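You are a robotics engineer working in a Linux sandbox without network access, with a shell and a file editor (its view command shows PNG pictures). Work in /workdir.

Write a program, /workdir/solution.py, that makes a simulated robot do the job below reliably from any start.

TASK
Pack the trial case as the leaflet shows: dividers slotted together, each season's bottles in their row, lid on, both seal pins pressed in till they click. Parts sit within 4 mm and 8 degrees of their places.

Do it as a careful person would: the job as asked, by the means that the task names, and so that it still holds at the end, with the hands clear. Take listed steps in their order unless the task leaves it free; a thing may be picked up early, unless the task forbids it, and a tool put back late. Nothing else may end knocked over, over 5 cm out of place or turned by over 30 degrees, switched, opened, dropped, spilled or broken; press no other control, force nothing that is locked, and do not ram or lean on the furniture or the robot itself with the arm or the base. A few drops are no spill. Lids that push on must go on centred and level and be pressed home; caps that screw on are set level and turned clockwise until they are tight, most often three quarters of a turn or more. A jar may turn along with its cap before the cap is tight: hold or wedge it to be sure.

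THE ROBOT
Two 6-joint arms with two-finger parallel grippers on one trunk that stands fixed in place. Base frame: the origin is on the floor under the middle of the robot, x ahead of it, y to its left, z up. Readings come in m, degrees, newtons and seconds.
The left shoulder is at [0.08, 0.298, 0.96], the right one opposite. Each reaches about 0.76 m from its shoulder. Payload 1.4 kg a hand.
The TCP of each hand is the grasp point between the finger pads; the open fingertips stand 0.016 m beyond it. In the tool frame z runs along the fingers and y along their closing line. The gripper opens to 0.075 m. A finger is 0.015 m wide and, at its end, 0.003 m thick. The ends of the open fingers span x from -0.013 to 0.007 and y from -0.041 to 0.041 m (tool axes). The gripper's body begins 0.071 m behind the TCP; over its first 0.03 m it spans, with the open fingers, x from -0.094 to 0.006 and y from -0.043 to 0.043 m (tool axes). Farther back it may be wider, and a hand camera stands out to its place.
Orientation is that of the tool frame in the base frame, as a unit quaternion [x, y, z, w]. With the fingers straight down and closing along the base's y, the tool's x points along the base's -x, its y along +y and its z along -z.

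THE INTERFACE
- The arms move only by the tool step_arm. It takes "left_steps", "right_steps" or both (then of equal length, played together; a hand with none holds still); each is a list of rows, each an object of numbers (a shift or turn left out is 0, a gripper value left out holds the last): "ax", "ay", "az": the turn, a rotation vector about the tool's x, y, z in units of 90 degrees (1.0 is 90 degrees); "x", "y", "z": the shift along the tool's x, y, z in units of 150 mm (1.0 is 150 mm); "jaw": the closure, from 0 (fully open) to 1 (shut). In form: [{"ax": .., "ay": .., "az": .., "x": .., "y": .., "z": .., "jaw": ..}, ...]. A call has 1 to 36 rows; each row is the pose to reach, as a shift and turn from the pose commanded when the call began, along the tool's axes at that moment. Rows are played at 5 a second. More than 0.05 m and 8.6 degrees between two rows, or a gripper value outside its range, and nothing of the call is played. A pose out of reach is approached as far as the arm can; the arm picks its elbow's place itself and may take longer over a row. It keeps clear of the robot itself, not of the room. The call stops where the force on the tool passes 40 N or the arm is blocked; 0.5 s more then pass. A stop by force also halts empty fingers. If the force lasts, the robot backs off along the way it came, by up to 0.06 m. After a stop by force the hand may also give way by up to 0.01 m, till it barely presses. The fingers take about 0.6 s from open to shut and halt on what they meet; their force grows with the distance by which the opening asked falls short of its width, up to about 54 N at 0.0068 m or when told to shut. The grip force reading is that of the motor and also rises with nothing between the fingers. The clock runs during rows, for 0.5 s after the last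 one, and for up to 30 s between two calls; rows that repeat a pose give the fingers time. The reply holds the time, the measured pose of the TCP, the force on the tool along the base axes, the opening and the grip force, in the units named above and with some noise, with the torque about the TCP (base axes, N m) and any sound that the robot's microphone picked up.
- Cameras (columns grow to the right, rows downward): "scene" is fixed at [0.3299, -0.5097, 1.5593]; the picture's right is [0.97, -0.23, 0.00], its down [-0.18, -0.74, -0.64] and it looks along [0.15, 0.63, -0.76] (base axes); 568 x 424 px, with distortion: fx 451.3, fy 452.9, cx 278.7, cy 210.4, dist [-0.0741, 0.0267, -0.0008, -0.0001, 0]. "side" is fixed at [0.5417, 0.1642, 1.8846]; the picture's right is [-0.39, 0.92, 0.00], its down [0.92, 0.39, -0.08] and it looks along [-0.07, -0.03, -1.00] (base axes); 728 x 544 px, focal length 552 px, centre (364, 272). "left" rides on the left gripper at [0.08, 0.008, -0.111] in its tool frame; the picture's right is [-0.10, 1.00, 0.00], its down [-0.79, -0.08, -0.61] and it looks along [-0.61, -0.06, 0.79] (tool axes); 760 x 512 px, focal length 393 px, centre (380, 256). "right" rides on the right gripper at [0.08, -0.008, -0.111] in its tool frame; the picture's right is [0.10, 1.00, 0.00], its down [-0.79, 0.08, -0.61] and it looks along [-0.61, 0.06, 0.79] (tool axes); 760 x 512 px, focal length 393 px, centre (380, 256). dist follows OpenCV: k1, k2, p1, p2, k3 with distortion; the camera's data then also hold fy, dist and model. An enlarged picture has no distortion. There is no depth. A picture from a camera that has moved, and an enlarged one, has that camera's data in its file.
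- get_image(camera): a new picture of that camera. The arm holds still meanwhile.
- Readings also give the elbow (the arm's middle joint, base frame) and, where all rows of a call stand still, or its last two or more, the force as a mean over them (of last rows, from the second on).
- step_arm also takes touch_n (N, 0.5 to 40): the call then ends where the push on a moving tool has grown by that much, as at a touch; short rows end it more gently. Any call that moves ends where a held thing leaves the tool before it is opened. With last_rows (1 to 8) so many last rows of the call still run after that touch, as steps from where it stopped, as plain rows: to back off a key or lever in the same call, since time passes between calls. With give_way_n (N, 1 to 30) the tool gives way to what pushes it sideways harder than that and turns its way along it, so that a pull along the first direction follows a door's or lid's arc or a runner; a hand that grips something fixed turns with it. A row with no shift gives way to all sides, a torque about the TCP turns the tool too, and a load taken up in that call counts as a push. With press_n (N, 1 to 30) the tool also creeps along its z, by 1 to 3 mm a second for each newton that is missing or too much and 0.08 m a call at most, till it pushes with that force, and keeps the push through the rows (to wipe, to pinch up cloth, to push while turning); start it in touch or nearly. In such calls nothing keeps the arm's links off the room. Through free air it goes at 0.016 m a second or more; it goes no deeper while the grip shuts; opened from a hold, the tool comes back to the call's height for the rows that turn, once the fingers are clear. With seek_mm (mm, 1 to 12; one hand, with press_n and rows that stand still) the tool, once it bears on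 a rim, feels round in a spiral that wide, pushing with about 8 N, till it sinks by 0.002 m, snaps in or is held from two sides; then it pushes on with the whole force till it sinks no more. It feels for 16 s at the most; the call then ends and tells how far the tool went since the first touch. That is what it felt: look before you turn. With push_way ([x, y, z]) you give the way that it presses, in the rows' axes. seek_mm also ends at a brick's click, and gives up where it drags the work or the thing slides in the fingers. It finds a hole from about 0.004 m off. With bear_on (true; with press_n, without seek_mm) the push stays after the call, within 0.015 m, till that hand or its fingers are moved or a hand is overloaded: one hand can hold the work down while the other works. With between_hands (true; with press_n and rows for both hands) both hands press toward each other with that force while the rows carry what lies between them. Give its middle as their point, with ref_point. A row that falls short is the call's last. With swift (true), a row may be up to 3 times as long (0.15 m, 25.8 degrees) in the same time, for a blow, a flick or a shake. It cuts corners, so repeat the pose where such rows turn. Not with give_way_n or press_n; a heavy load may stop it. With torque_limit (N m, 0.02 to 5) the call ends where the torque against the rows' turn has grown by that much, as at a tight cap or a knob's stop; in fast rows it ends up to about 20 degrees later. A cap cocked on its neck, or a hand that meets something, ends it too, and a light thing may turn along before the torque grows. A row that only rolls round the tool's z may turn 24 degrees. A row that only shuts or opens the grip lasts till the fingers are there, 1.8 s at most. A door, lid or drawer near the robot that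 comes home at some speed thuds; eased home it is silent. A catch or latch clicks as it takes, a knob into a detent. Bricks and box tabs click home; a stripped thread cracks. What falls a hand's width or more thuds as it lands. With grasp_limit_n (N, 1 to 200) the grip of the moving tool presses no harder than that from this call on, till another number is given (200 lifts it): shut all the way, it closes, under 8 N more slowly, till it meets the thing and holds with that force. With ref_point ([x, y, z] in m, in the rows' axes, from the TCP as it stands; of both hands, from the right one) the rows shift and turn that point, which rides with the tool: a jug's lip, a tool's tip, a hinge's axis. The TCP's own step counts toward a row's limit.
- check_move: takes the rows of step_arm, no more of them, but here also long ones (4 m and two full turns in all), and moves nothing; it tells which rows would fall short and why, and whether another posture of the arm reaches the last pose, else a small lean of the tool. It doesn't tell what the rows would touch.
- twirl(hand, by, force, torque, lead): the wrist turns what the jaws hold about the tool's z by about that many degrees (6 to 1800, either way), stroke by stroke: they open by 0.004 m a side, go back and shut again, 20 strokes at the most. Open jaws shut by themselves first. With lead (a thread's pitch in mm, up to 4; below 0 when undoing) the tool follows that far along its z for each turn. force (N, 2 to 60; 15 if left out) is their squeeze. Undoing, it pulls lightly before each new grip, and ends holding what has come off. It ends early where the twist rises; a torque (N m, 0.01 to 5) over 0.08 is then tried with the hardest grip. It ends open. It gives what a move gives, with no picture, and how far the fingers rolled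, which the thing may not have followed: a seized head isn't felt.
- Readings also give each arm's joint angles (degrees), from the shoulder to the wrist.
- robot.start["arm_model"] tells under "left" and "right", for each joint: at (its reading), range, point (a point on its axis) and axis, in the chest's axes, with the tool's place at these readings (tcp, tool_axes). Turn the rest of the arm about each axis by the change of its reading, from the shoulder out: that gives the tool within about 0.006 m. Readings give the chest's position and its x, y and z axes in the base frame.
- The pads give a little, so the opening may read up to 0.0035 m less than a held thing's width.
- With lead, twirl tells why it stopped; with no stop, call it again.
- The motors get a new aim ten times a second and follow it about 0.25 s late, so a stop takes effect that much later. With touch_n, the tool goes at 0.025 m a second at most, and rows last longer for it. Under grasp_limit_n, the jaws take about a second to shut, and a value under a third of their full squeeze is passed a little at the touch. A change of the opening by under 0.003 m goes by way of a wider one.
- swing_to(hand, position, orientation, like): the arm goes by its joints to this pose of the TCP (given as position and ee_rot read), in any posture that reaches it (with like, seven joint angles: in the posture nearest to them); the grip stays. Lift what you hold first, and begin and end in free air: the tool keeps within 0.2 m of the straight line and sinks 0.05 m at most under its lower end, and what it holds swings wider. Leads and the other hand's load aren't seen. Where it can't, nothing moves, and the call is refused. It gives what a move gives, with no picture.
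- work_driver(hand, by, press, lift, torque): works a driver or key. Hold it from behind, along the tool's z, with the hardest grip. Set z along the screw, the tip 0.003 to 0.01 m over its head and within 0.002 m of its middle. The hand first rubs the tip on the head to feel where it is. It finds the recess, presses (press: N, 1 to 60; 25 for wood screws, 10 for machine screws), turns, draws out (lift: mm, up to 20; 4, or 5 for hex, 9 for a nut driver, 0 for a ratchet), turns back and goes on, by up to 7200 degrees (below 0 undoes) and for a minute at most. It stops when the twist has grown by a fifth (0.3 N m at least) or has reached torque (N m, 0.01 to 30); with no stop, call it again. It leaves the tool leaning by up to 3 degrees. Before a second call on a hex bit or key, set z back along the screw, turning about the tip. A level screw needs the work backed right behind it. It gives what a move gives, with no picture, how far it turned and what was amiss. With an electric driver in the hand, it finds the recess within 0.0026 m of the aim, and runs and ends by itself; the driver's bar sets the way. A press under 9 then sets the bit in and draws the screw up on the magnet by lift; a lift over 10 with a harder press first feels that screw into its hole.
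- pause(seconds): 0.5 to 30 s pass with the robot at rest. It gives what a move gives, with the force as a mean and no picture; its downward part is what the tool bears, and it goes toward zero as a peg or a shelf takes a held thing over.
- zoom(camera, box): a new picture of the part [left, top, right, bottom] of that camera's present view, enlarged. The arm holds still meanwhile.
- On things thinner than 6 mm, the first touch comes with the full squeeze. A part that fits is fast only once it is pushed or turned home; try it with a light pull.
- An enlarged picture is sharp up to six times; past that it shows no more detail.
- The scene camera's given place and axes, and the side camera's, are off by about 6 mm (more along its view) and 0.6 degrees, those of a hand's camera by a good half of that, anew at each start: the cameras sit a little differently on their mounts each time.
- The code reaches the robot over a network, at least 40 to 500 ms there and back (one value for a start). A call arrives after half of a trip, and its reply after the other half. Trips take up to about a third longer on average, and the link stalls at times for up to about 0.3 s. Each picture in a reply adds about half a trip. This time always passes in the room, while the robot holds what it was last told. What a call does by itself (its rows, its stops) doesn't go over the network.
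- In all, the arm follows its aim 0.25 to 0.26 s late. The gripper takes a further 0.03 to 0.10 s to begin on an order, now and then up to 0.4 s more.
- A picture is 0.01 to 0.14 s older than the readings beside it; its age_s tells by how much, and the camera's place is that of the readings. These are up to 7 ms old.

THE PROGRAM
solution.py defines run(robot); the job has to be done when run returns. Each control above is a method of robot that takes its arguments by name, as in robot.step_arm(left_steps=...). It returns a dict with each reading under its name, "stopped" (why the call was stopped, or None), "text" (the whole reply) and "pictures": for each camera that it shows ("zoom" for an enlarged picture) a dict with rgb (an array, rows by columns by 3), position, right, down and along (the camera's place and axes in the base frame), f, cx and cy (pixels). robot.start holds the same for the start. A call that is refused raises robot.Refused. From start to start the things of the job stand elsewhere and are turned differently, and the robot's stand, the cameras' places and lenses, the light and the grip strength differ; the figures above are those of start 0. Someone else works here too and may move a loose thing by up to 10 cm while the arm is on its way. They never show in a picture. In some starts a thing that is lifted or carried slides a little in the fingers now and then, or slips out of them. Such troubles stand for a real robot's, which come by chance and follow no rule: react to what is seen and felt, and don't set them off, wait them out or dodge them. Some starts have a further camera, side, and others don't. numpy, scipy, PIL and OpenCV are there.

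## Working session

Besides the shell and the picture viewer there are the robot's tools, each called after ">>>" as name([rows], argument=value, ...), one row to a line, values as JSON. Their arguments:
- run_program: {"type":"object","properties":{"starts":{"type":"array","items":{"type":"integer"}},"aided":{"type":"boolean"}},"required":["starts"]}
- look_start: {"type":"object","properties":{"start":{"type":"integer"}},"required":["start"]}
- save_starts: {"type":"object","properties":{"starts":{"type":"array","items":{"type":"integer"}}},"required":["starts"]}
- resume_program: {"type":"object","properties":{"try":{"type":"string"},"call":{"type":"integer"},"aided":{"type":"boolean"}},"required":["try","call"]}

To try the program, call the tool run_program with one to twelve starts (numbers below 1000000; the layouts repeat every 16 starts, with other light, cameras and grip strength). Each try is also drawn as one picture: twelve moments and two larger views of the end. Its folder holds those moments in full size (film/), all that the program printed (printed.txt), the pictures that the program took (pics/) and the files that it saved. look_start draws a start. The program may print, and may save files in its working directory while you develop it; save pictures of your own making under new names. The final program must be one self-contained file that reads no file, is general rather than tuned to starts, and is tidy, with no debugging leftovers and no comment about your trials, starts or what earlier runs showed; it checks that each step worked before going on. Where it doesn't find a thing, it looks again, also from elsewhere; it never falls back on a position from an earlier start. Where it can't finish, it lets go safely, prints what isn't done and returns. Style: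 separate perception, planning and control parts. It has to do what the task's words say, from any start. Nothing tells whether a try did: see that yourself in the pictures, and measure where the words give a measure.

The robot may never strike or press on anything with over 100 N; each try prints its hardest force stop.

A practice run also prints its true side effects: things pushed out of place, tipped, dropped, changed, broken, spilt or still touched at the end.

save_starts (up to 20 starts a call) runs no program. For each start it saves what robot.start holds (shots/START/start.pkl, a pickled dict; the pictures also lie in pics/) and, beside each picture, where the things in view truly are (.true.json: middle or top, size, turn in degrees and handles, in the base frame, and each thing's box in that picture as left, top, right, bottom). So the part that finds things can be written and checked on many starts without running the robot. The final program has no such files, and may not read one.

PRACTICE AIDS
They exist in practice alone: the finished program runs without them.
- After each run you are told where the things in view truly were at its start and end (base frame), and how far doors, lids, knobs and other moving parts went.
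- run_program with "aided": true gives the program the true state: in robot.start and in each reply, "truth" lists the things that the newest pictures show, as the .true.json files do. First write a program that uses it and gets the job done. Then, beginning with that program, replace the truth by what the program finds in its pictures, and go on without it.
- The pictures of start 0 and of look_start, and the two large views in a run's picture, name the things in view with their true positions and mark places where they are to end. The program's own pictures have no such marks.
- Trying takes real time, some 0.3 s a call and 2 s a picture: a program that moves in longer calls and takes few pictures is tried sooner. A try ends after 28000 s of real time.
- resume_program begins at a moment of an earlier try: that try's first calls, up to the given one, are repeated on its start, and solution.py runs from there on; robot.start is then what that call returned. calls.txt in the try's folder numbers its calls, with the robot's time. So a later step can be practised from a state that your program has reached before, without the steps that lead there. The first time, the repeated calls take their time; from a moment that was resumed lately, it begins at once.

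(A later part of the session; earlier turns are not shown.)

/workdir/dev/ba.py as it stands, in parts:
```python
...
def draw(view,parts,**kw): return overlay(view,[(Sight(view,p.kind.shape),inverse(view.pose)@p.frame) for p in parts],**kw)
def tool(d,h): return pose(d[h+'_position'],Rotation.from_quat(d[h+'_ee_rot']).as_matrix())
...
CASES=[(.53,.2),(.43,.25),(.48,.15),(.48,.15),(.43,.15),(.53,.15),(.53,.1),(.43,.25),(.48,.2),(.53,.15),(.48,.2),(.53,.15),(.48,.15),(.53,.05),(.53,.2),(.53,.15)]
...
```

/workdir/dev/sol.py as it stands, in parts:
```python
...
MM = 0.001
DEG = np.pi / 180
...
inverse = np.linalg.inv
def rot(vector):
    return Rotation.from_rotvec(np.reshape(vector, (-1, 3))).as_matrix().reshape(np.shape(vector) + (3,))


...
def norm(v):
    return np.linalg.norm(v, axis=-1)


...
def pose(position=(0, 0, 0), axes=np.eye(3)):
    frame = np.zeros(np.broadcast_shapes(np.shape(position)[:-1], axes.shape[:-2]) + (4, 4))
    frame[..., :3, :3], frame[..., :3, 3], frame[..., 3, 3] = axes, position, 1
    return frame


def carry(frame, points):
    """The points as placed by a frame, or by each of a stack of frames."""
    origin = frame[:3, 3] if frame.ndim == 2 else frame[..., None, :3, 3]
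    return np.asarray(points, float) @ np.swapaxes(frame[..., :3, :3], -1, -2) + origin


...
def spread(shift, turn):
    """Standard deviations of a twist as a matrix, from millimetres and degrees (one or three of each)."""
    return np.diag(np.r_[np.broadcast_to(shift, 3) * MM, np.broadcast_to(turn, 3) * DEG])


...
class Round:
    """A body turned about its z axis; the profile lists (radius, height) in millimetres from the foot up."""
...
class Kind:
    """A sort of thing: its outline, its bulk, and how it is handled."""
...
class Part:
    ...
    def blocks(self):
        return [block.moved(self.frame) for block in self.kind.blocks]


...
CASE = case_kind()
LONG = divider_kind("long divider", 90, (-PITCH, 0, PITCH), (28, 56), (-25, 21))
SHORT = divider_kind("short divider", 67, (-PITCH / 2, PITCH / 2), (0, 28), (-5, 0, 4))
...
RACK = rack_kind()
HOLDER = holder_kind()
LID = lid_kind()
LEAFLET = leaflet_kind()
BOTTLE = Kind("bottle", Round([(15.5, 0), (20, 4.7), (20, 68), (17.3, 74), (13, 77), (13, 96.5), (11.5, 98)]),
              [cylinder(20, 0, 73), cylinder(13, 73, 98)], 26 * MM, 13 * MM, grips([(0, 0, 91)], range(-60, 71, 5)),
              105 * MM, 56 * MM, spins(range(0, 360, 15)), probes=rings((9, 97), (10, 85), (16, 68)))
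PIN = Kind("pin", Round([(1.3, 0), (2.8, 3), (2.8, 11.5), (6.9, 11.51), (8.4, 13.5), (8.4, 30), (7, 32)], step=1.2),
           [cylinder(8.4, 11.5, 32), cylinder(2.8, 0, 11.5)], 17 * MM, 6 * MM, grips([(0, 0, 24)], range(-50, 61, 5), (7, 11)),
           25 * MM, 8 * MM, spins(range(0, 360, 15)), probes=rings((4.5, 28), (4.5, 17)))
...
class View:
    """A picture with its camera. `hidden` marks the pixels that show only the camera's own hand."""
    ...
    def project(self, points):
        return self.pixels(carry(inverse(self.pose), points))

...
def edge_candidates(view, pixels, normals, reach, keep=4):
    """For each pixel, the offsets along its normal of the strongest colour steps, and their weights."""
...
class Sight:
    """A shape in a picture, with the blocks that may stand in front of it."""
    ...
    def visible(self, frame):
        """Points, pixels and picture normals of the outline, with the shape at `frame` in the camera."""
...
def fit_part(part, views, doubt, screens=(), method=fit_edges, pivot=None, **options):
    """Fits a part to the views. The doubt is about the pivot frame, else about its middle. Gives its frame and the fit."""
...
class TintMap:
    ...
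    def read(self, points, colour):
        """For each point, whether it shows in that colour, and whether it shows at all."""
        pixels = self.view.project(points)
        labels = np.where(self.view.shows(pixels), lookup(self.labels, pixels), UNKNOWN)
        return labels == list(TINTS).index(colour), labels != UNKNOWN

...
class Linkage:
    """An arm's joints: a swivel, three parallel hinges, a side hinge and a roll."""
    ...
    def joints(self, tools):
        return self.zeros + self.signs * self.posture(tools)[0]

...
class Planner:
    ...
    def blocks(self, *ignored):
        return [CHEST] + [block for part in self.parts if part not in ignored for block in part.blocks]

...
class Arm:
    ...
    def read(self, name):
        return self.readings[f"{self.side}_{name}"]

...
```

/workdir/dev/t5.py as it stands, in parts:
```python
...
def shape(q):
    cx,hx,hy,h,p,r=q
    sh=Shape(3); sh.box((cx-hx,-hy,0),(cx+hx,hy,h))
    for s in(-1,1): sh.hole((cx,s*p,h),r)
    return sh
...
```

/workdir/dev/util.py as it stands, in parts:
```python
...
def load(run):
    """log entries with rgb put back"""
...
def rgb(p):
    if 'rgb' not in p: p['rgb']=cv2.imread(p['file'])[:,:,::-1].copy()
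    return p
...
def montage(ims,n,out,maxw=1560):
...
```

View /workdir/runs/010_start4/film.png

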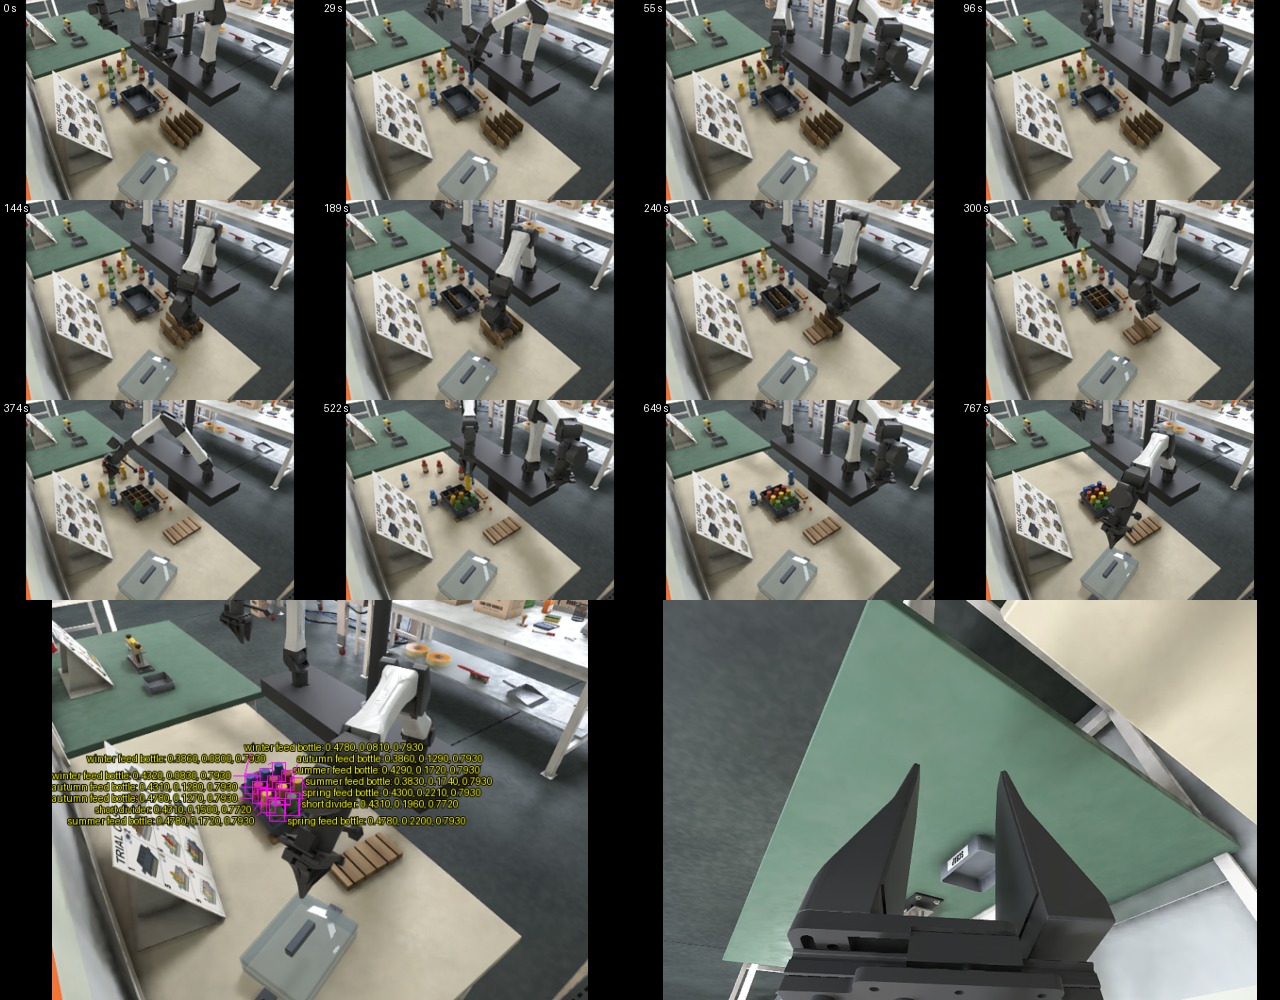

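```bash
cd /workdir/dev && cat > fr.py <<'E'
from ba import *
np.set_printoptions(precision=2,suppress=True,linewidth=220,floatmode='fixed',sign=' ')
def moves(run,h):
    log=load(run); L=Linkage(log[0][2],h); cmd=tool(log[0][2],h); q=L.joints(cmd); out=[]
    for i,(n,k,d) in enumerate(log):
        if n!='step_arm': continue
        T=tool(d,h); c0=L.joints(cmd); path=[c0]
        for r in k.get(h+'_steps',[]):
            C=cmd@pose(np.array([r[a] for a in 'xyz'])*.15,rot(np.array([r['a'+a] for a in 'xyz'])*np.pi/2)); path.append(L.joints(C))
        if len(path)>1: cmd=C
        out.append(dict(i=i,t=d['clock'],path=np.array(path)/DEG,q0=q/DEG,q=L.joints(T)/DEG,T=T,w=d[h+'_width'],grip=d[h+'_finger_force'],stopped=d['stopped'],F=d[h+'_wrist_force'],k={a:b for a,b in k.items() if 'steps' not in a})); q=L.joints(T)
        if d['stopped'] and len(path)>1: cmd=T
    return L,out
if __name__=='__main__':
    L,M=moves('../runs/010_start0','left')
    for m in M:
        if 194<m['i']<220 or 52<m['i']<66: print(m['i'],len(m['path'])-1,'dc',m['path'][-1]-m['path'][0],'dq',m['q']-m['q0'],'lag',m['q']-m['path'][-1])
    log=load('../runs/010_start0'); print(log[219][2]['text'][:900]); print([k for k in log[219][2]])
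E
python3 fr.py
```

```text
54 4 dc [ 0.56  2.41  1.26 -3.27  0.45 -0.33] dq [ 0.74  2.39  1.25 -3.46  0.61 -0.06] lag [-0.03 -0.09 -0.50  0.23 -0.24  0.17]
55 2 dc [-0.19 -0.02  0.07  0.17 -0.15 -0.27] dq [-0.08 -0.14  0.82 -0.45 -0.03 -0.23] lag [ 0.07 -0.21  0.24 -0.39 -0.12  0.22]
56 2 dc [-0.10  0.12 -0.75  0.62 -0.12 -0.05] dq [-0.05  0.13 -0.52  0.45  0.09 -0.04] lag [ 0.12 -0.20  0.47 -0.56  0.10  0.22]
57 4 dc [-0.05  2.14  1.68 -3.88 -0.22  0.00] dq [ 0.03  2.32  0.89 -3.01 -0.13  0.04] lag [ 0.20 -0.03 -0.33  0.31  0.19  0.26]
58 2 dc [-0.08 -0.16  0.78 -0.87 -0.09 -0.04] dq [-0.06  0.04  0.38 -0.42 -0.00 -0.06] lag [ 0.23  0.17 -0.73  0.76  0.28  0.24]
59 2 dc [ 0.00  0.00  0.00  0.00  0.00  0.00] dq [-0.06 -0.21  0.46 -0.45 -0.29 -0.07] lag [ 0.17 -0.04 -0.27  0.31 -0.00  0.17]
60 5 dc [ 0.00 -2.69 -2.43  5.12  0.00 -0.01] dq [-0.06 -2.04 -2.02  4.63  0.03 -0.01] lag [ 0.11  0.60  0.15 -0.18  0.03  0.16]
61 34 dc [ 13.61  13.13 -34.68  23.34 -19.55 193.91] dq [ 13.37  12.52 -34.32  23.05 -19.58 193.72] lag [-0.13 -0.00  0.51 -0.47 -0.00 -0.03]
62 0 dc [ 0.00  0.00  0.00  0.00  0.00  0.00] dq [-0.00  0.05 -0.11  0.06  0.00 -0.00] lag [-0.13  0.05  0.40 -0.41 -0.00 -0.03]
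65 2 dc [ 0.18 -0.37  1.04 -0.98  0.51  0.17] dq [ 0.19  0.07 -0.21  0.11  0.49  0.28] lag [-0.12  0.48 -0.85  0.68 -0.03  0.07]
195 13 dc [  9.32  17.86 -15.14 -36.22  -2.89  -4.55] dq [  9.06  17.72 -16.30 -35.84  -3.05  -4.25] lag [-0.14  0.15 -0.90  0.54  0.08  0.27]
197 4 dc [ 0.20  1.98  1.69 -3.44  0.09 -0.39] dq [ 0.22  1.48  2.29 -3.64  0.06 -0.32] lag [-0.12 -0.34 -0.29  0.35  0.06  0.34]
198 2 dc [-0.03  0.44 -0.51  0.16  0.02 -0.07] dq [ 0.00  0.31 -0.05  0.01  0.08 -0.03] lag [-0.08 -0.47  0.17  0.19  0.12  0.38]
199 2 dc [-0.03  0.12 -0.45  0.15 -0.06 -0.04] dq [-0.04  0.41 -0.80  0.38 -0.13  0.03] lag [-0.09 -0.18 -0.18  0.42  0.04  0.45]
200 4 dc [ 0.01  1.84  1.96 -3.95  0.09 -0.05] dq [ 0.01  1.41  2.64 -4.51  0.05 -0.54] lag [-0.10 -0.61  0.51 -0.13  0.00 -0.04]
201 2 dc [ 0.00  0.39 -0.64  0.53  0.04  0.49] dq [-0.00  0.48 -0.31  0.12 -0.24  0.38] lag [-0.10 -0.52  0.84 -0.55 -0.27 -0.15]
202 2 dc [ 0.01 -0.09 -0.33  0.41  0.28  0.11] dq [ 0.11  0.15 -0.52  0.43  0.60  0.33] lag [-0.01 -0.28  0.64 -0.52  0.05  0.07]
203 2 dc [-0.10 -0.25  0.20 -0.03 -0.32 -0.22] dq [-0.22 -0.12  0.12 -0.00 -0.33 -0.18] lag [-0.13 -0.15  0.57 -0.50  0.04  0.10]
204 2 dc [ 0.12 -0.12  0.08 -0.02  0.01 -0.04] dq [ 0.25  0.04 -0.01 -0.08  0.09 -0.06] lag [ 0.00  0.02  0.48 -0.56  0.12  0.07]
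205 2 dc [ 0.00  0.00  0.00 -0.00  0.00  0.00] dq [ 0.01  0.02 -0.07  0.05  0.01  0.00] lag [ 0.01  0.04  0.41 -0.51  0.13  0.08]
206 5 dc [-0.00 -2.53 -2.29  4.80 -0.02 -0.01] dq [-0.09 -1.57 -1.79  5.93 -0.09  0.02] lag [-0.08  0.99  0.91  0.61  0.07  0.11]
207 14 dc [ -7.81 -56.55  66.04  -9.31   5.95   4.51] dq [ -7.81 -57.22  64.97  -7.95   5.67   4.11] lag [-0.07  0.32 -0.15  1.96 -0.21 -0.29]
209 3 dc [-0.14 -0.26  3.41 -7.67 -0.09  0.50] dq [-0.08 -0.10  4.10 -8.28  0.03  0.70] lag [-0.02  0.49  0.54  1.36 -0.09 -0.09]
210 2 dc [-0.07 -0.30 -0.62  0.67 -0.15 -0.19] dq [-0.04 -0.02 -0.60  0.62 -0.03 -0.02] lag [ 0.01  0.76  0.56  1.30  0.02  0.08]
211 2 dc [-0.03 -0.26 -0.03  0.05 -0.11 -0.17] dq [ 0.04 -0.46 -0.11 -0.12 -0.17 -0.27] lag [ 0.09  0.57  0.49  1.13 -0.04 -0.02]
212 2 dc [-0.07  0.20  0.06  0.18  0.06  0.10] dq [-0.10 -0.03  0.12  0.06 -0.14  0.11] lag [ 0.06  0.34  0.54  1.01 -0.24 -0.01]
213 2 dc [ 0.03  0.22 -0.06  0.12  0.20 -0.01] dq [ 0.11  0.03 -0.07  0.50  0.57  0.08] lag [ 0.14  0.15  0.53  1.38  0.13  0.07]
214 6 dc [ -0.08   6.68   5.42 -12.25  -0.34  -0.10] dq [ -0.14   6.37   5.23 -11.78  -0.40   0.07] lag [ 0.08 -0.17  0.34  1.85  0.07  0.24]
215 2 dc [ 0.05  0.15  0.49 -0.60  0.05 -0.18] dq [ 0.12  0.40  0.59 -0.98  0.10 -0.19] lag [ 0.15  0.08  0.45  1.47  0.11  0.23]
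216 2 dc [-0.08 -0.28 -0.08  0.39 -0.05  0.01] dq [-0.15 -0.09  0.08  0.01 -0.07  0.02] lag [ 0.09  0.27  0.60  1.09  0.09  0.24]
217 2 dc [ 0.07 -0.19 -0.16  0.38  0.02 -0.01] dq [ 0.10 -0.02 -0.02  0.20 -0.04 -0.14] lag [ 0.12  0.43  0.74  0.91  0.03  0.12]
218 2 dc [-0.03 -0.16 -0.14  0.18  0.06  0.13] dq [-0.05 -0.01 -0.35  0.61  0.04 -0.06] lag [ 0.10  0.58  0.53  1.35  0.01 -0.07]
219 13 dc [  0.03  11.33   4.43 -16.08   0.04   0.19] dq [ -0.21   8.52   2.89 -21.70   0.58  -0.13] lag [-0.14 -2.22 -1.01 -4.27  0.55 -0.39]
clock: 432.1
left_position: [0.51, 0.2704, 0.8804]
left_ee_rot: [-0.03, 0.839, -0.022, 0.542]
left_wrist_force: [-2.1, 0.5, 6.9]
left_torque: [0.08, 0.12, 0.06]
left_width: 0.0248
left_finger_force: 53.7
left_joint angles: [4.6, 15.5, 0.0, 139.0, -40.2, 94.0, 6.1]
left_elbow: [0.15, 0.2928, 1.2142]
right_position: [0.1936, -0.5293, 1.0]
right_ee_rot: [0.509, 0.857, -0.039, 0.071]
right_wrist_force: [0.2, -1.6, 0.6]
right_torque: [-0.03, -0.03, 0.02]
right_width: 0.0054
right_finger_force: 0.2
right_joint angles: [-60.0, -0.3, 0.0, 99.5, 71.5, 90.0, 1.3]
right_elbow: [0.0688, -0.316, 1.2241]
left joints allow a turn about the tool's z of: [120.0, -110.0]
chest position: [-0.0001, 0.0001, 0.9601]
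chest axes: [[1.0, 0.0, 0.0002], [0.0, 1.0, 0.0], [-0.0002, 0.0, 1.0]]
['stopped', 'text', 'clock', 'left_position', 'left_ee_rot', 'left_wrist_force', 'left_torque', 'left_width', 'left_finger_force', 'left_joint angles', 'left_elbow', 'right_position', 'right_ee_rot', 'right_wrist_force', 'right_torque', 'right_width', 'right_finger_force', 'right_joint angles', 'right_elbow', "left joints allow a turn about the tool's z of", 'chest position', 'chest axes', 'truth', 'pictures']
```

```bash
cd /workdir/dev && cat > ev.py <<'E'
"""ev.py runglob: errors of logged fits against truth (aided runs);  show(run,ids) draws fits"""
from ba import *
import sys,re
np.set_printoptions(precision=1,suppress=True,linewidth=220)
K={k.name:k for k in (LEAFLET,RACK,LID,LONG,SHORT,BOTTLE,PIN,HOLDER,CASE)}
def errors(run):
    log=load(run); F=pickle.load(open(run+'/marks.pkl','rb'))[1]; s=int(run.split('start')[1].split('_')[0]); tr=open(run+'/trace.txt').read()
    for i,(n,T,V,C) in enumerate(F):
        if n not in('bottle','long divider','short divider'): continue
        m=carry(inverse(C)@T,[0,0,.049 if n=='bottle' else .028])+[*CASES[s%16],.74]
        q=min((np.array(q['centre']) for q in log[V[0][0][0]][2]['truth']),key=lambda c:norm(c-m))
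        g=re.search(rf'fit {i} (\S+).*(sup \S+ n \d+)',tr); d=re.findall(r'PICK.*(left|right).*(h\S+ t\S+) ->.*(h\S+ t\S+)',tr[:g.start()])[-1]
        yield i,n[:5],g[1],d[0],d[1 if g[1]=='pick' else 2],(m-q)/MM,g[2]
def show(run,ids,half=110,k=2,cols=4):
    run=glob.glob('/workdir/runs/'+run)[0]; log=load(run); F=pickle.load(open(run+'/marks.pkl','rb'))[1]; ims=[]
    for i in ids:
        n,T,V,C=F[i]; p=Part(K[n],T)
        for (c,cam),P in V:
            v=View(rgb(log[c][2]['pictures'][cam])); v.pose=P; c=np.clip(v.project(p.blocks[0].frame[:3,3]),half,v.size-half) if half else 0
            ims.append(draw(v,[p],box=(*(c-half),*(c+half)) if half else None,k=k))
    montage(ims,cols,'/workdir/tmp/a.png')
if __name__=='__main__':
    for run in sorted(glob.glob('/workdir/runs/'+sys.argv[1])):
        for e in errors(run):
            if len(sys.argv)<3 or e[2]==sys.argv[2]: print(*e)
E
python3 ev.py '010_*' sight_load
```

```text
2 long  sight_load left h90 t-10 [-0.4 -0.1 -0.1] sup 0.86 n 297
4 long  sight_load left h90 t-10 [-0.3 -0.3 -0.3] sup 0.83 n 285
6 short sight_load left h0 t20 [-0.7  0.4 -0.2] sup 0.94 n 275
8 short sight_load left h0 t20 [-0.9  0.2  0.1] sup 0.95 n 268
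10 short sight_load left h0 t20 [-0.7  1.  -0.3] sup 0.96 n 279
12 bottl sight_load left h0 t30 [-0.1  1.8 -0.6] sup 0.85 n 96
14 bottl sight_load left h0 t20 [-0.5  1.2 -1.3] sup 0.86 n 95
16 bottl sight_load left h0 t55 [-0.5  0.9 -1.1] sup 0.71 n 67
2 long  sight_load left h-90 t0 [-0.7 -1.2  0.7] sup 0.88 n 338
4 long  sight_load left h-90 t0 [-0.7 -0.8 -0.3] sup 0.88 n 318
6 short sight_load left h-0 t5 [-1.2 -1.6  0.6] sup 0.90 n 266
8 short sight_load left h-0 t5 [-1.  -1.6  0.9] sup 0.92 n 272
2 long  sight_load left h-90 t10 [-0.3 -0.1 -0.8] sup 0.80 n 296
4 long  sight_load left h-90 t10 [-0.3  0.3  0.5] sup 0.86 n 314
6 short sight_load left h0 t20 [-0.2  0.  -1.1] sup 0.86 n 261
8 short sight_load left h0 t20 [-0.7 -1.4  0.6] sup 0.93 n 246
10 short sight_load left h0 t20 [-0.7 -1.6  1. ] sup 0.92 n 259
12 bottl sight_load left h-15 t30 [-0.1 -0.4 -1.7] sup 0.90 n 96
14 bottl sight_load left h-15 t45 [-2.   0.2 -0.9] sup 0.83 n 82
16 bottl sight_load left h-15 t50 [-1.5  0.3 -0.7] sup 0.70 n 77
18 bottl sight_load left h-75 t35 [ 0.3  0.9 -0.8] sup 0.81 n 96
20 bottl sight_load right h45 t45 [7.3 3.5 0.1] sup 0.49 n 112
22 bottl sight_load right h45 t40 [ 2.  -1.5  0.8] sup 0.70 n 97
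24 bottl sight_load left h-60 t20 [ 0.2  0.6 -0.4] sup 0.86 n 96
26 bottl sight_load right h45 t35 [ 2.1 -0.7  0.1] sup 0.81 n 105
28 bottl sight_load right h45 t30 [ 0.1 -1.7 -0.2] sup 0.81 n 103
30 bottl sight_load left h-60 t25 [ -1.6 -42.1 108.1] sup 0.86 n 98
32 bottl sight_load right h45 t40 [ 0.5 -2.8 -0.4] sup 0.77 n 107
34 bottl sight_load left h-60 t35 [-1.1  0.7 -0.4] sup 0.78 n 97
```

```bash
cd /workdir/dev && python3 -c "
from ev import *
show('010_start4',[20,32,35,8],0,1,3); os.rename('../tmp/a.png','../tmp/b.png'); show('010_start0',[16],0,1,3)
a=cv2.imread('../tmp/a.png'); b=cv2.imread('../tmp/b.png'); h,w=a.shape[0],a.shape[1]//3; b[-h:,-w:]=a[:,:w]; cv2.imwrite('../tmp/a.png',b)"; grep -B1 'fit 20 \|fit 32 ' ../runs/010_start4/trace.txt; ls ../runs/010_start12/film
```

```text
[257 486s] cam right [ 0.2 -0.1  0.  -0.  -0.  -0. ] sup 0.29 n 16
[257 486s] fit 20 sight_load bottle [-0.1 -0.1  3.3 -1.3 -6.   1.2] sup 0.49 n 112 at [  1.   26.4 107.2   5.2  -0.1 -44.7]
--
[387 706s] cam right [-1.   0.1 -0.   0.1  0.3  0.2] sup 0.71 n 67
[387 706s] fit 32 sight_load bottle [ 0.4  0.3  1.1  0.4 -0.3 -0.4] sup 0.77 n 107 at [ -6.1 -74.1 106.7  -1.7   0.  -44.8]
00_0s.png
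01_25s.png
02_40s.png
03_59s.png
04_80s.png
05_101s.png
06_116s.png
07_165s.png
08_196s.png
09_239s.png
10_269s.png
11_302s.png
```

View /workdir/tmp/a.png

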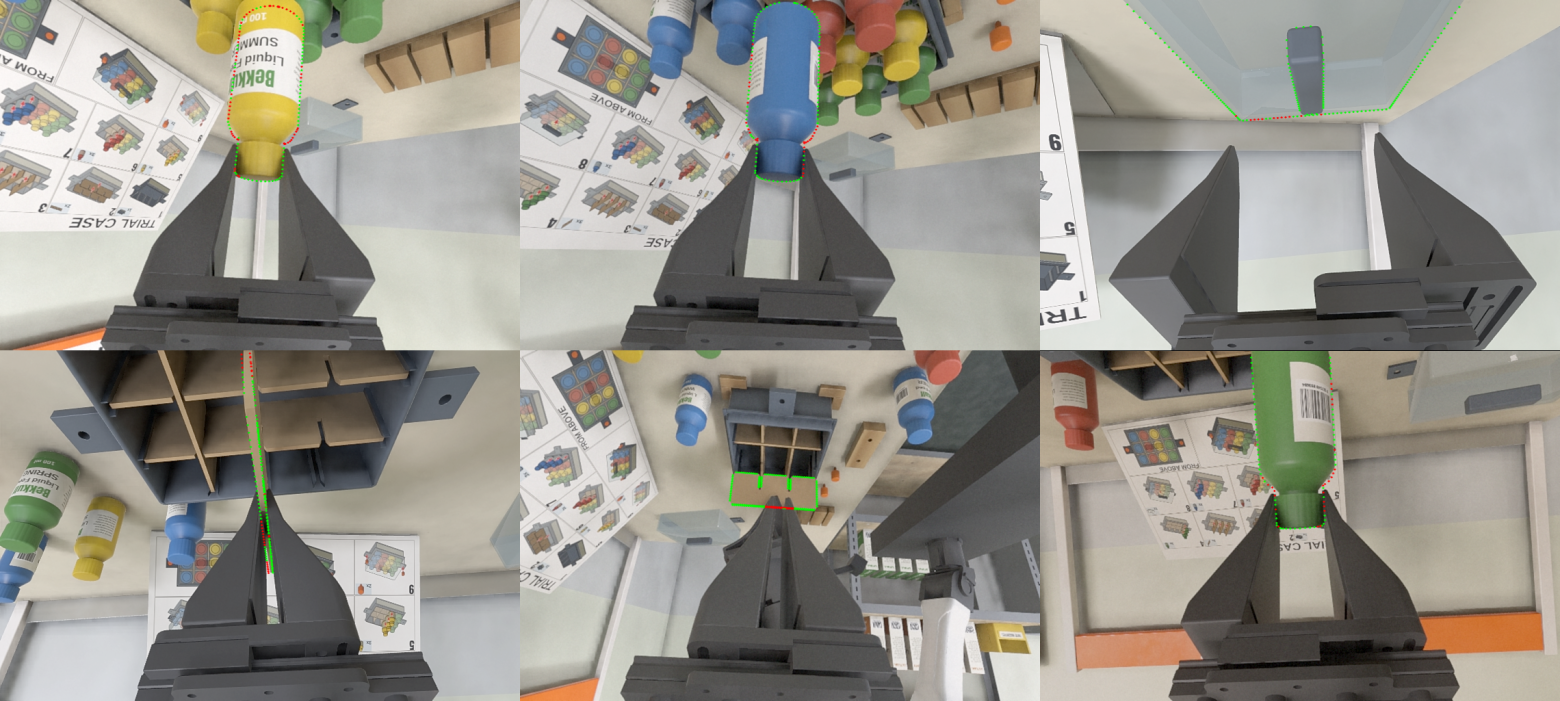

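```bash
cd /workdir/dev && cat > t5.py <<'E'
from ev import *
np.set_printoptions(precision=2)
log=load('../runs/010_start4')
for i in (420,421,422): print(log[i][2]['text'][:330].replace('\n',' | '))
print(set(k for l in log for k in l[2])-set(log[419][2]))
D=[]
for run in ('../runs/010_start4','../runs/010_start0'):
    log=load(run); F=pickle.load(open(run+'/marks.pkl','rb'))[1]
    for n,T,V,C in F:
        if n=='bottle':
            (c,cam),P=V[0]; v=View(rgb(log[c][2]['pictures'][cam])); v.pose=P; D.append([v,T,T[2,3]>.8])
def kind(q): return Kind('b',Round([(q[0],0),(q[1],q[2]),(20,q[3]),(20,q[4]),(q[5],q[6]),(q[7],q[8]),(q[9],q[10]),(q[9],q[11]),(q[12],q[13])],1.5),BOTTLE.blocks)
def score(q):
    sh=kind(q).shape; t=0;n=0
    for v,T,h in D:
        P,px,nn=Sight(v,sh).visible(inverse(v.pose)@T)
        o,w=edge_candidates(v,px,nn,5); t+=(w*np.exp(-.5*(o/1.2)**2)).max(1).sum(); n+=len(P)
    return t/n
q=np.array([15.5,18.5,1.6,4.7,66,18.5,71,16,74,13,76,96.5,11.5,98.])
for st in (1,1,.5,.5,.5,.25,.25):
  for d in D: d[1],f=fit_part(Part(kind(q),d[1]),[d[0]],spread(2,1 if d[2] else .3))
  b=score(q)
  for it in range(2):
    for i in range(len(q)):
        for d in(-st,st):
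            q2=q.copy(); q2[i]+=d; c=score(q2)
            if c>b: b,q=c,q2
  print(q,round(b,3))
ims=[]
for v,T,h in D[:8]:
    c=v.project(carry(T,[0,0,.06])); ims.append(draw(v,[Part(kind(q),T)],box=(c[0]-90,c[1]-130,c[0]+90,c[1]+130),k=2))
montage(ims,4,'../tmp/a.png')
E
python3 t5.py
```

```text
clock: 763.1 | left_position: [0.6204, 0.546, 0.7969] | left_ee_rot: [-0.144, 0.931, 0.053, 0.33] | left_wrist_force: [0.0, -0.3, -0.3] | left_mean force: [0.48, 0.15, -0.02] | left_torque: [-0.01, 0.07, -0.06] | left_width: 0.0175 | left_finger_force: 59.7 | left_joint angles: [-24.4, 62.1, 0.0, 58.3, 20.7, 86.0, -5.4] | left_elbow: [0.291, 0.40
clock: 764.5 | left_position: [0.6106, 0.541, 0.807] | left_ee_rot: [-0.147, 0.939, 0.047, 0.307] | left_wrist_force: [-6.8, -2.5, -2.1] | left_torque: [0.0, 0.0, -0.04] | left_width: 0.0175 | left_finger_force: 59.8 | left_joint angles: [-24.4, 60.9, 0.0, 56.9, 26.2, 86.0, -5.3] | left_elbow: [0.2881, 0.4029, 1.0881] | right_position: [0.1523, -
clock: 766.5 | left_position: [0.5934, 0.5304, 0.9217] | left_ee_rot: [-0.152, 0.943, 0.034, 0.295] | left_wrist_force: [10.1, 4.4, -3.7] | left_torque: [0.13, -0.22, 0.0] | left_width: 0.0 | left_finger_force: 44.6 | left_joint angles: [-24.4, 53.1, 0.0, 44.6, 48.0, 85.2, -4.6] | left_elbow: [0.271, 0.3948, 1.1179] | right_position: [0.1516, -0.
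{'left_mean force', 'stopped in row 8 (left hand)', 'right_mean force', 'arm_model', 'taken', 'stopped in row 7 (left hand)', "right joints allow a turn about the tool's z of"}
[15.5 18.5  1.6  4.7 66.  17.5 71.  15.  73.  13.  76.  96.5 11.5 98. ] 0.631
[15.5 18.5  1.6  4.7 66.  17.5 71.  15.  73.  13.  76.  96.5 11.5 98. ] 0.634
[15.5 18.   1.1  4.2 66.5 17.5 70.5 15.5 73.  13.  76.5 96.5 11.5 98. ] 0.638
[15.5 18.   1.1  4.2 66.5 17.5 70.5 15.5 73.  13.  76.5 96.5 11.5 98. ] 0.639
[15.5 18.   1.1  4.2 66.5 17.5 70.5 15.5 73.  13.  76.5 96.5 11.5 98. ] 0.639
[15.5  18.    1.35  4.2  66.5  17.75 70.25 15.25 73.   13.   76.5  96.5  11.5  98.  ] 0.641
[15.5  18.    1.35  4.2  66.5  17.75 70.25 15.25 73.   13.   76.5  96.5  11.5  98.  ] 0.642
```

View /workdir/tmp/a.png

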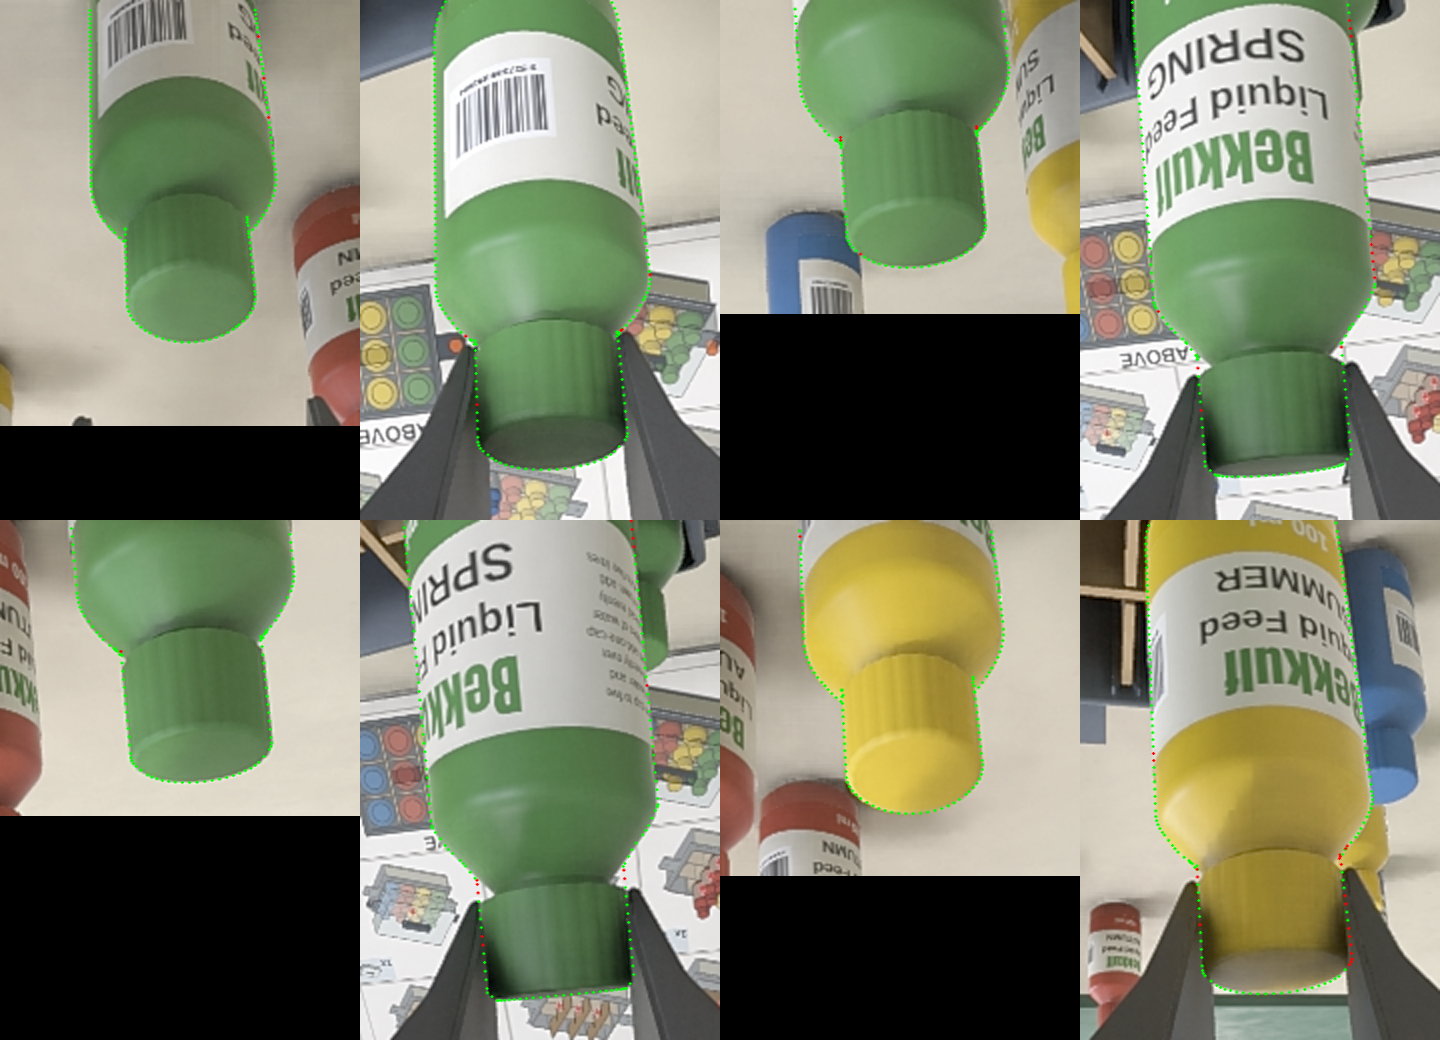

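```bash
cd /workdir/dev && cat > t5.py <<'E'
from fr import *
log=load('../runs/010_start4')
print(log[422][2]['text'][-420:]); print([(i,l[2]['taken']) for i,l in enumerate(log) if 'taken' in l[2]][:2])
print([[round(r[a]*150) for a in 'xyz'] for r in log[422][1]['left_steps'][:10]])
L,M=moves('../runs/010_start12','left')
for m in M[-4:]: print(m['i'],len(m['path'])-1,'dc',m['path'][-1]-m['path'][0],'dq',m['q']-m['q0'],'lag',m['q']-m['path'][-1])
E
python3 t5.py; grep -h "go lower\|STOP" ../runs/010_start*/trace.txt | cut -c1-130; ls ../runs/010_start12; python3 -c "
from util import *
f=cv2.imread('../runs/010_start12/film.png'); cv2.imwrite('../tmp/a.png',f[-400:])"
```

```text
dth: 0.0388
right_finger_force: 0.1
right_joint angles: [-68.8, -5.2, 0.0, 105.2, 67.1, 88.0, -10.4]
right_elbow: [0.0589, -0.296, 1.2231]
left joints allow a turn about the tool's z of: [110.0, -120.0]
chest position: [-0.0, 0.0001, 0.96]
chest axes: [[1.0, 0.0, -0.0001], [0.0, 1.0, -0.0001], [0.0001, 0.0001, 1.0]]
stopped in row 8 (left hand): the held thing left the tool; the commanded pose is now the measured one
[(4, ''), (6, '')]
[[1, -9, -9], [-12, -8, -26], [-25, -8, -43], [-39, -7, -60], [-52, -7, -77], [-64, -7, -96], [-33, -10, -119], [-6, -17, -141], [-3, -38, -151], [0, -58, -162]]
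118 2 dc [ 0.20  0.65  0.19  0.56  0.24  0.89] dq [ 0.05  0.80 -0.01  0.73  0.12  0.46] lag [-0.21  0.98 -1.42  0.46 -0.07 -0.38]
119 2 dc [ 0.15  0.13  1.09 -1.34  0.12  0.43] dq [ 0.08  0.23  0.86 -1.17  0.08  0.53] lag [-0.28  1.08 -1.65  0.63 -0.11 -0.28]
120 14 dc [  0.08   4.53   7.30 -11.87   0.04  -0.10] dq [ 0.28  1.57  4.73 -5.72 -0.08 -0.15] lag [-0.07 -1.89 -4.22  6.79 -0.23 -0.34]
121 8 dc [-0.20  2.88  2.63 -6.13  0.12  0.05] dq [-0.21  0.57  0.88 -1.53 -0.23  0.03] lag [-0.00 -2.31 -1.75  4.60 -0.34 -0.02]
[73 178s]  go lower left miss [ 0.5 -0.2  3.2 -0.  -0.   0. ] lag [0.2 0.4 3.6] F [-1.   0.5  1. ] {'touch_n': 15}
[94 218s]  go lower left miss [ 0.7 -0.7  5.  -0.  -0.2 -0.1] lag [-0.5  0.3  2.4] F [0.3 1.  1. ] {'touch_n': 15}
[95 219s]  go lower left miss [ 0.6 -0.4  1.  -0.  -0.4 -0. ] lag [ 0.1 -0.1  3.3] F [ 0.3 -0.2  0.5] {'touch_n': 15}
[114 259s]  go lower left miss [ 1.  -0.8  3.4  0.1 -0.  -0.1] lag [ 0.2 -1.1  2.7] F [-1.5  0.5  0.7] {'touch_n': 15}
[133 291s]  go lower left miss [-0.   0.6  2.7  0.1 -0.2 -0.1] lag [-0.8 -0.2  3.1] F [-0.3 -0.5  0.7] {'touch_n': 15}
[155 328s]  go lower left miss [ 0.4 -0.1  4.6  0.2 -0.5  0.1] lag [-0.2 -0.1  1.7] F [-0.2  0.3  0.5] {'touch_n': 15}
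[156 329s]  go lower left miss [ 0.5 -1.2  0.6  0.2  0.   0.1] lag [ 0.3 -1.3  2.1] F [ 5.8 -0.1 -0.5] {'touch_n': 15}
[176 365s]  go lower left miss [ 1.3 -0.6  6.3 -0.1 -0.4 -0.1] lag [-4.5 -0.3 -3.6] F [ 0.   0.5 -0.4] {'touch_n': 15}
[177 366s]  go lower left miss [ 1.5  0.2  5.4 -0.1 -0.9 -0. ] lag [-3.  -0.1  1.5] F [1.9 0.1 2.3] {'touch_n': 15}
[192 393s]  go lower left miss [-0.2  0.5  0.8  0.1 -0.1 -0. ] lag [-3.7 -0.  -2.1] F [-0.1  0.2 -1.2] {'touch_n': 15}
[219 432s]  go lower left miss [29.9  1.2 49.1 -0.3 -9.9  0.6] lag [30.6  0.1 43.8] F [-2.1  0.5  6.9] {'touch_n': 15}
[220 434s] STOP stopped in row 7 (left hand): the force on the tool changed by as much as was asked; the commanded pose now lies o
[220 434s]  go lower left miss [28.1  0.4 33.1 -0.1 -8.1  0.5] lag [0. 0. 0.] F [ 0.8 -0.4 -1.1] {'touch_n': 15}
[64 177s]  go lower left miss [-0.5  0.2  3.4 -0.1  0.1  0.1] lag [-0.8  0.7  2.6] F [ 5.2 -2.3  0. ] {'touch_n': 15}
[84 226s]  go lower left miss [ 0.2 -0.2  5.6 -0.2 -0.2 -0.1] lag [0.6 0.9 3.2] F [-4.1  1.2  1.9] {'touch_n': 15}
[85 228s]  go lower left miss [-0.1 -0.7 -0.5 -0.2 -0.2  0. ] lag [0.5 0.2 2.7] F [-0.1  0.   0.7] {'touch_n': 15}
[104 266s] STOP stopped in row 10 (left hand): the force on the tool changed by as much as was asked; the commanded pose now lies 
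[104 266s]  go lower left miss [-2.4 -0.8 56.8 -0.3 -0.7  0. ] lag [0. 0. 0.] F [-2.  -0.4  1. ] {'touch_n': 15}
[105 269s]  go lower left miss [-0.4 -0.8  0.3  0.   0.9 -0.2] lag [-0.5 -0.8 -0.1] F [-2.  -0.8  0. ] {'touch_n': 15}
[120 299s] STOP stopped in row 10 (left hand): the force on the tool changed by as much as was asked; the commanded pose now lies 
[120 299s]  go lower left miss [-4.1 -0.4 32.8  0.1  0.6 -0.3] lag [0. 0. 0.] F [-2.3  0.7  0.3] {'touch_n': 15}
[121 302s]  go lower left miss [-3.5  0.3 24.9 -0.1  0.6 -0. ] lag [-3.8  0.4 24.8] F [-2.4  1.   8.4] {'touch_n': 15}
[73 170s]  go lower left miss [ 0.9  0.1  4.2 -0.  -0.1  0. ] lag [0.2 0.6 3.3] F [-0.3 -0.1  0.9] {'touch_n': 15}
[74 171s]  go lower left miss [-0.1  0.2 -0.8 -0.2 -0.1  0. ] lag [0.1 0.8 2.5] F [-1.6  1.2 -0.8] {'touch_n': 15}
[98 219s]  go lower left miss [ 0.7 -0.9  3.8 -0.1 -0.2  0. ] lag [0.8 0.6 3.2] F [ 0.6 -0.2  0.8] {'touch_n': 15}
[120 263s]  go lower left miss [ 0.3 -1.5  4.1 -0.4 -0.4  0.2] lag [ 0.6 -0.4  2.6] F [ 0. -1.  1.] {'touch_n': 15}
[121 264s]  go lower left miss [-0.3  0.1 -0.6 -0.2 -0.   0.2] lag [ 0.3 -0.3  1.9] F [-2.3  2.2  0.3] {'touch_n': 15}
[138 293s]  go lower left miss [ 1.1 -1.3  3.8 -0.5 -0.1 -0.3] lag [ 2.  -1.5  7.3] F [-1.3  0.4  1.9] {'touch_n': 15}
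[158 325s]  go lower left miss [ 0.7 -1.2 12.7 -0.3 -0.4 -0.3] lag [ 0.3 -0.5 10.7] F [-1.1  0.6  3.9] {'touch_n': 15}
[159 326s]  go lower left miss [ 1.1 -1.4  1.9 -0.2 -0.2 -0.4] lag [ 1.4 -1.9 12.5] F [-1.1  0.4  4.4] {'touch_n': 15}
[182 366s]  go lower left miss [-0.5  0.1  3.  -0.1 -0.3  0.1] lag [-5.7  2.  -2.1] F [ 0.8 -0.5  0.4] {'touch_n': 15}
[203 396s] STOP stopped in row 7 (left hand): the force on the tool changed by as much as was asked; the commanded pose now lies o
[203 396s]  go lower left miss [-2.8 -1.7 50.  -0.4  0.2  0.1] lag [0. 0. 0.] F [-0.1  1.1  0.6] {'touch_n': 15}
[204 399s]  go lower left miss [-0.5  0.  -1.6  0.2  0.4 -0.1] lag [-0.6  0.1 -1.3] F [-0.4 -0.2  0.9] {'touch_n': 15}
[222 427s]  go lower left miss [ 0.7  0.2 -0.  -0.1 -0.2 -0. ] lag [-0.9  0.9 -3.8] F [-0.1 -0.1  0.3] {'touch_n': 15}
[245 461s]  go lower left miss [ 1.1  0.2  3.3 -0.  -0.2  0.1] lag [1.7 0.7 0. ] F [-0.4  0.6 -0.8] {'touch_n': 15}
[267 500s]  go lower right miss [ 3.9  4.9  8.7  1.3 -1.  -0.2] lag [5.3 7.  6.6] F [0.  0.  0.3] {'touch_n': 15}
[268 501s]  go lower right miss [ 4.   4.3  4.2  1.6 -0.8 -0.3] lag [ 9.1 11.  11.3] F [-2.4 -2.1  1.1] {'touch_n': 15}
[287 534s]  go lower right miss [-1.2 -0.7  5.2  0.1 -0.2 -0.2] lag [3.5 1.7 1.1] F [ 0.5 -0.5 -1. ] {'touch_n': 15}
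[288 535s]  go lower right miss [ 0.1  0.6  0.9 -0.   0.1  0.1] lag [3.7 2.2 2.1] F [-0.9  0.7 -0.1] {'touch_n': 15}
[309 574s]  go lower left miss [ 1.   0.3  2.  -0.  -0.2  0.1] lag [2.4 0.9 0.3] F [ 0.2 -0.4 -0.1] {'touch_n': 15}
[330 610s]  go lower right miss [ 1.6  0.4  5.5  0.3 -0.3  0.1] lag [1.3 1.2 2.2] F [ 0.1 -0.2 -0.1] {'touch_n': 15}
[331 611s]  go lower right miss [ 0.2  0.3 -0.1  0.  -0.1  0.2] lag [1.6 1.4 2.2] F [-1.9 -0.9  0. ] {'touch_n': 15}
[349 639s]  go lower right miss [ 1.2  1.5  2.7 -0.2 -0.1 -0.3] lag [0.1 2.  4.9] F [-0.8  0.6 -0.5] {'touch_n': 15}
[373 679s]  go lower left miss [ 0.8  1.4  5.2  0.1 -0.3  0.1] lag [0.  2.1 0.6] F [ 2.7 -0.6  0.2] {'touch_n': 15}
[374 680s]  go lower left miss [ 0.8  1.  -0.7  0.1 -0.   0. ] lag [ 0.9  3.  -0. ] F [-3.1  1.7  0.2] {'touch_n': 15}
[394 716s]  go lower right miss [ 0.4  1.6  4.   0.2 -0.3 -0.2] lag [2.8 0.9 6.2] F [ 0.4  0.2 -0.9] {'touch_n': 15}
[412 750s]  go lower left miss [ 0.3 -1.7  1.8 -0.1 -0.  -0. ] lag [ 0.3 -2.9  3.9] F [-0.7  0.5  0.2] {'touch_n': 15}
[422 766s] STOP stopped in row 8 (left hand): the held thing left the tool; the commanded pose is now the measured one
calls.txt
film
film.png
log.pkl
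marks.pkl
pics
printed.txt
solution.py
trace.txt
```

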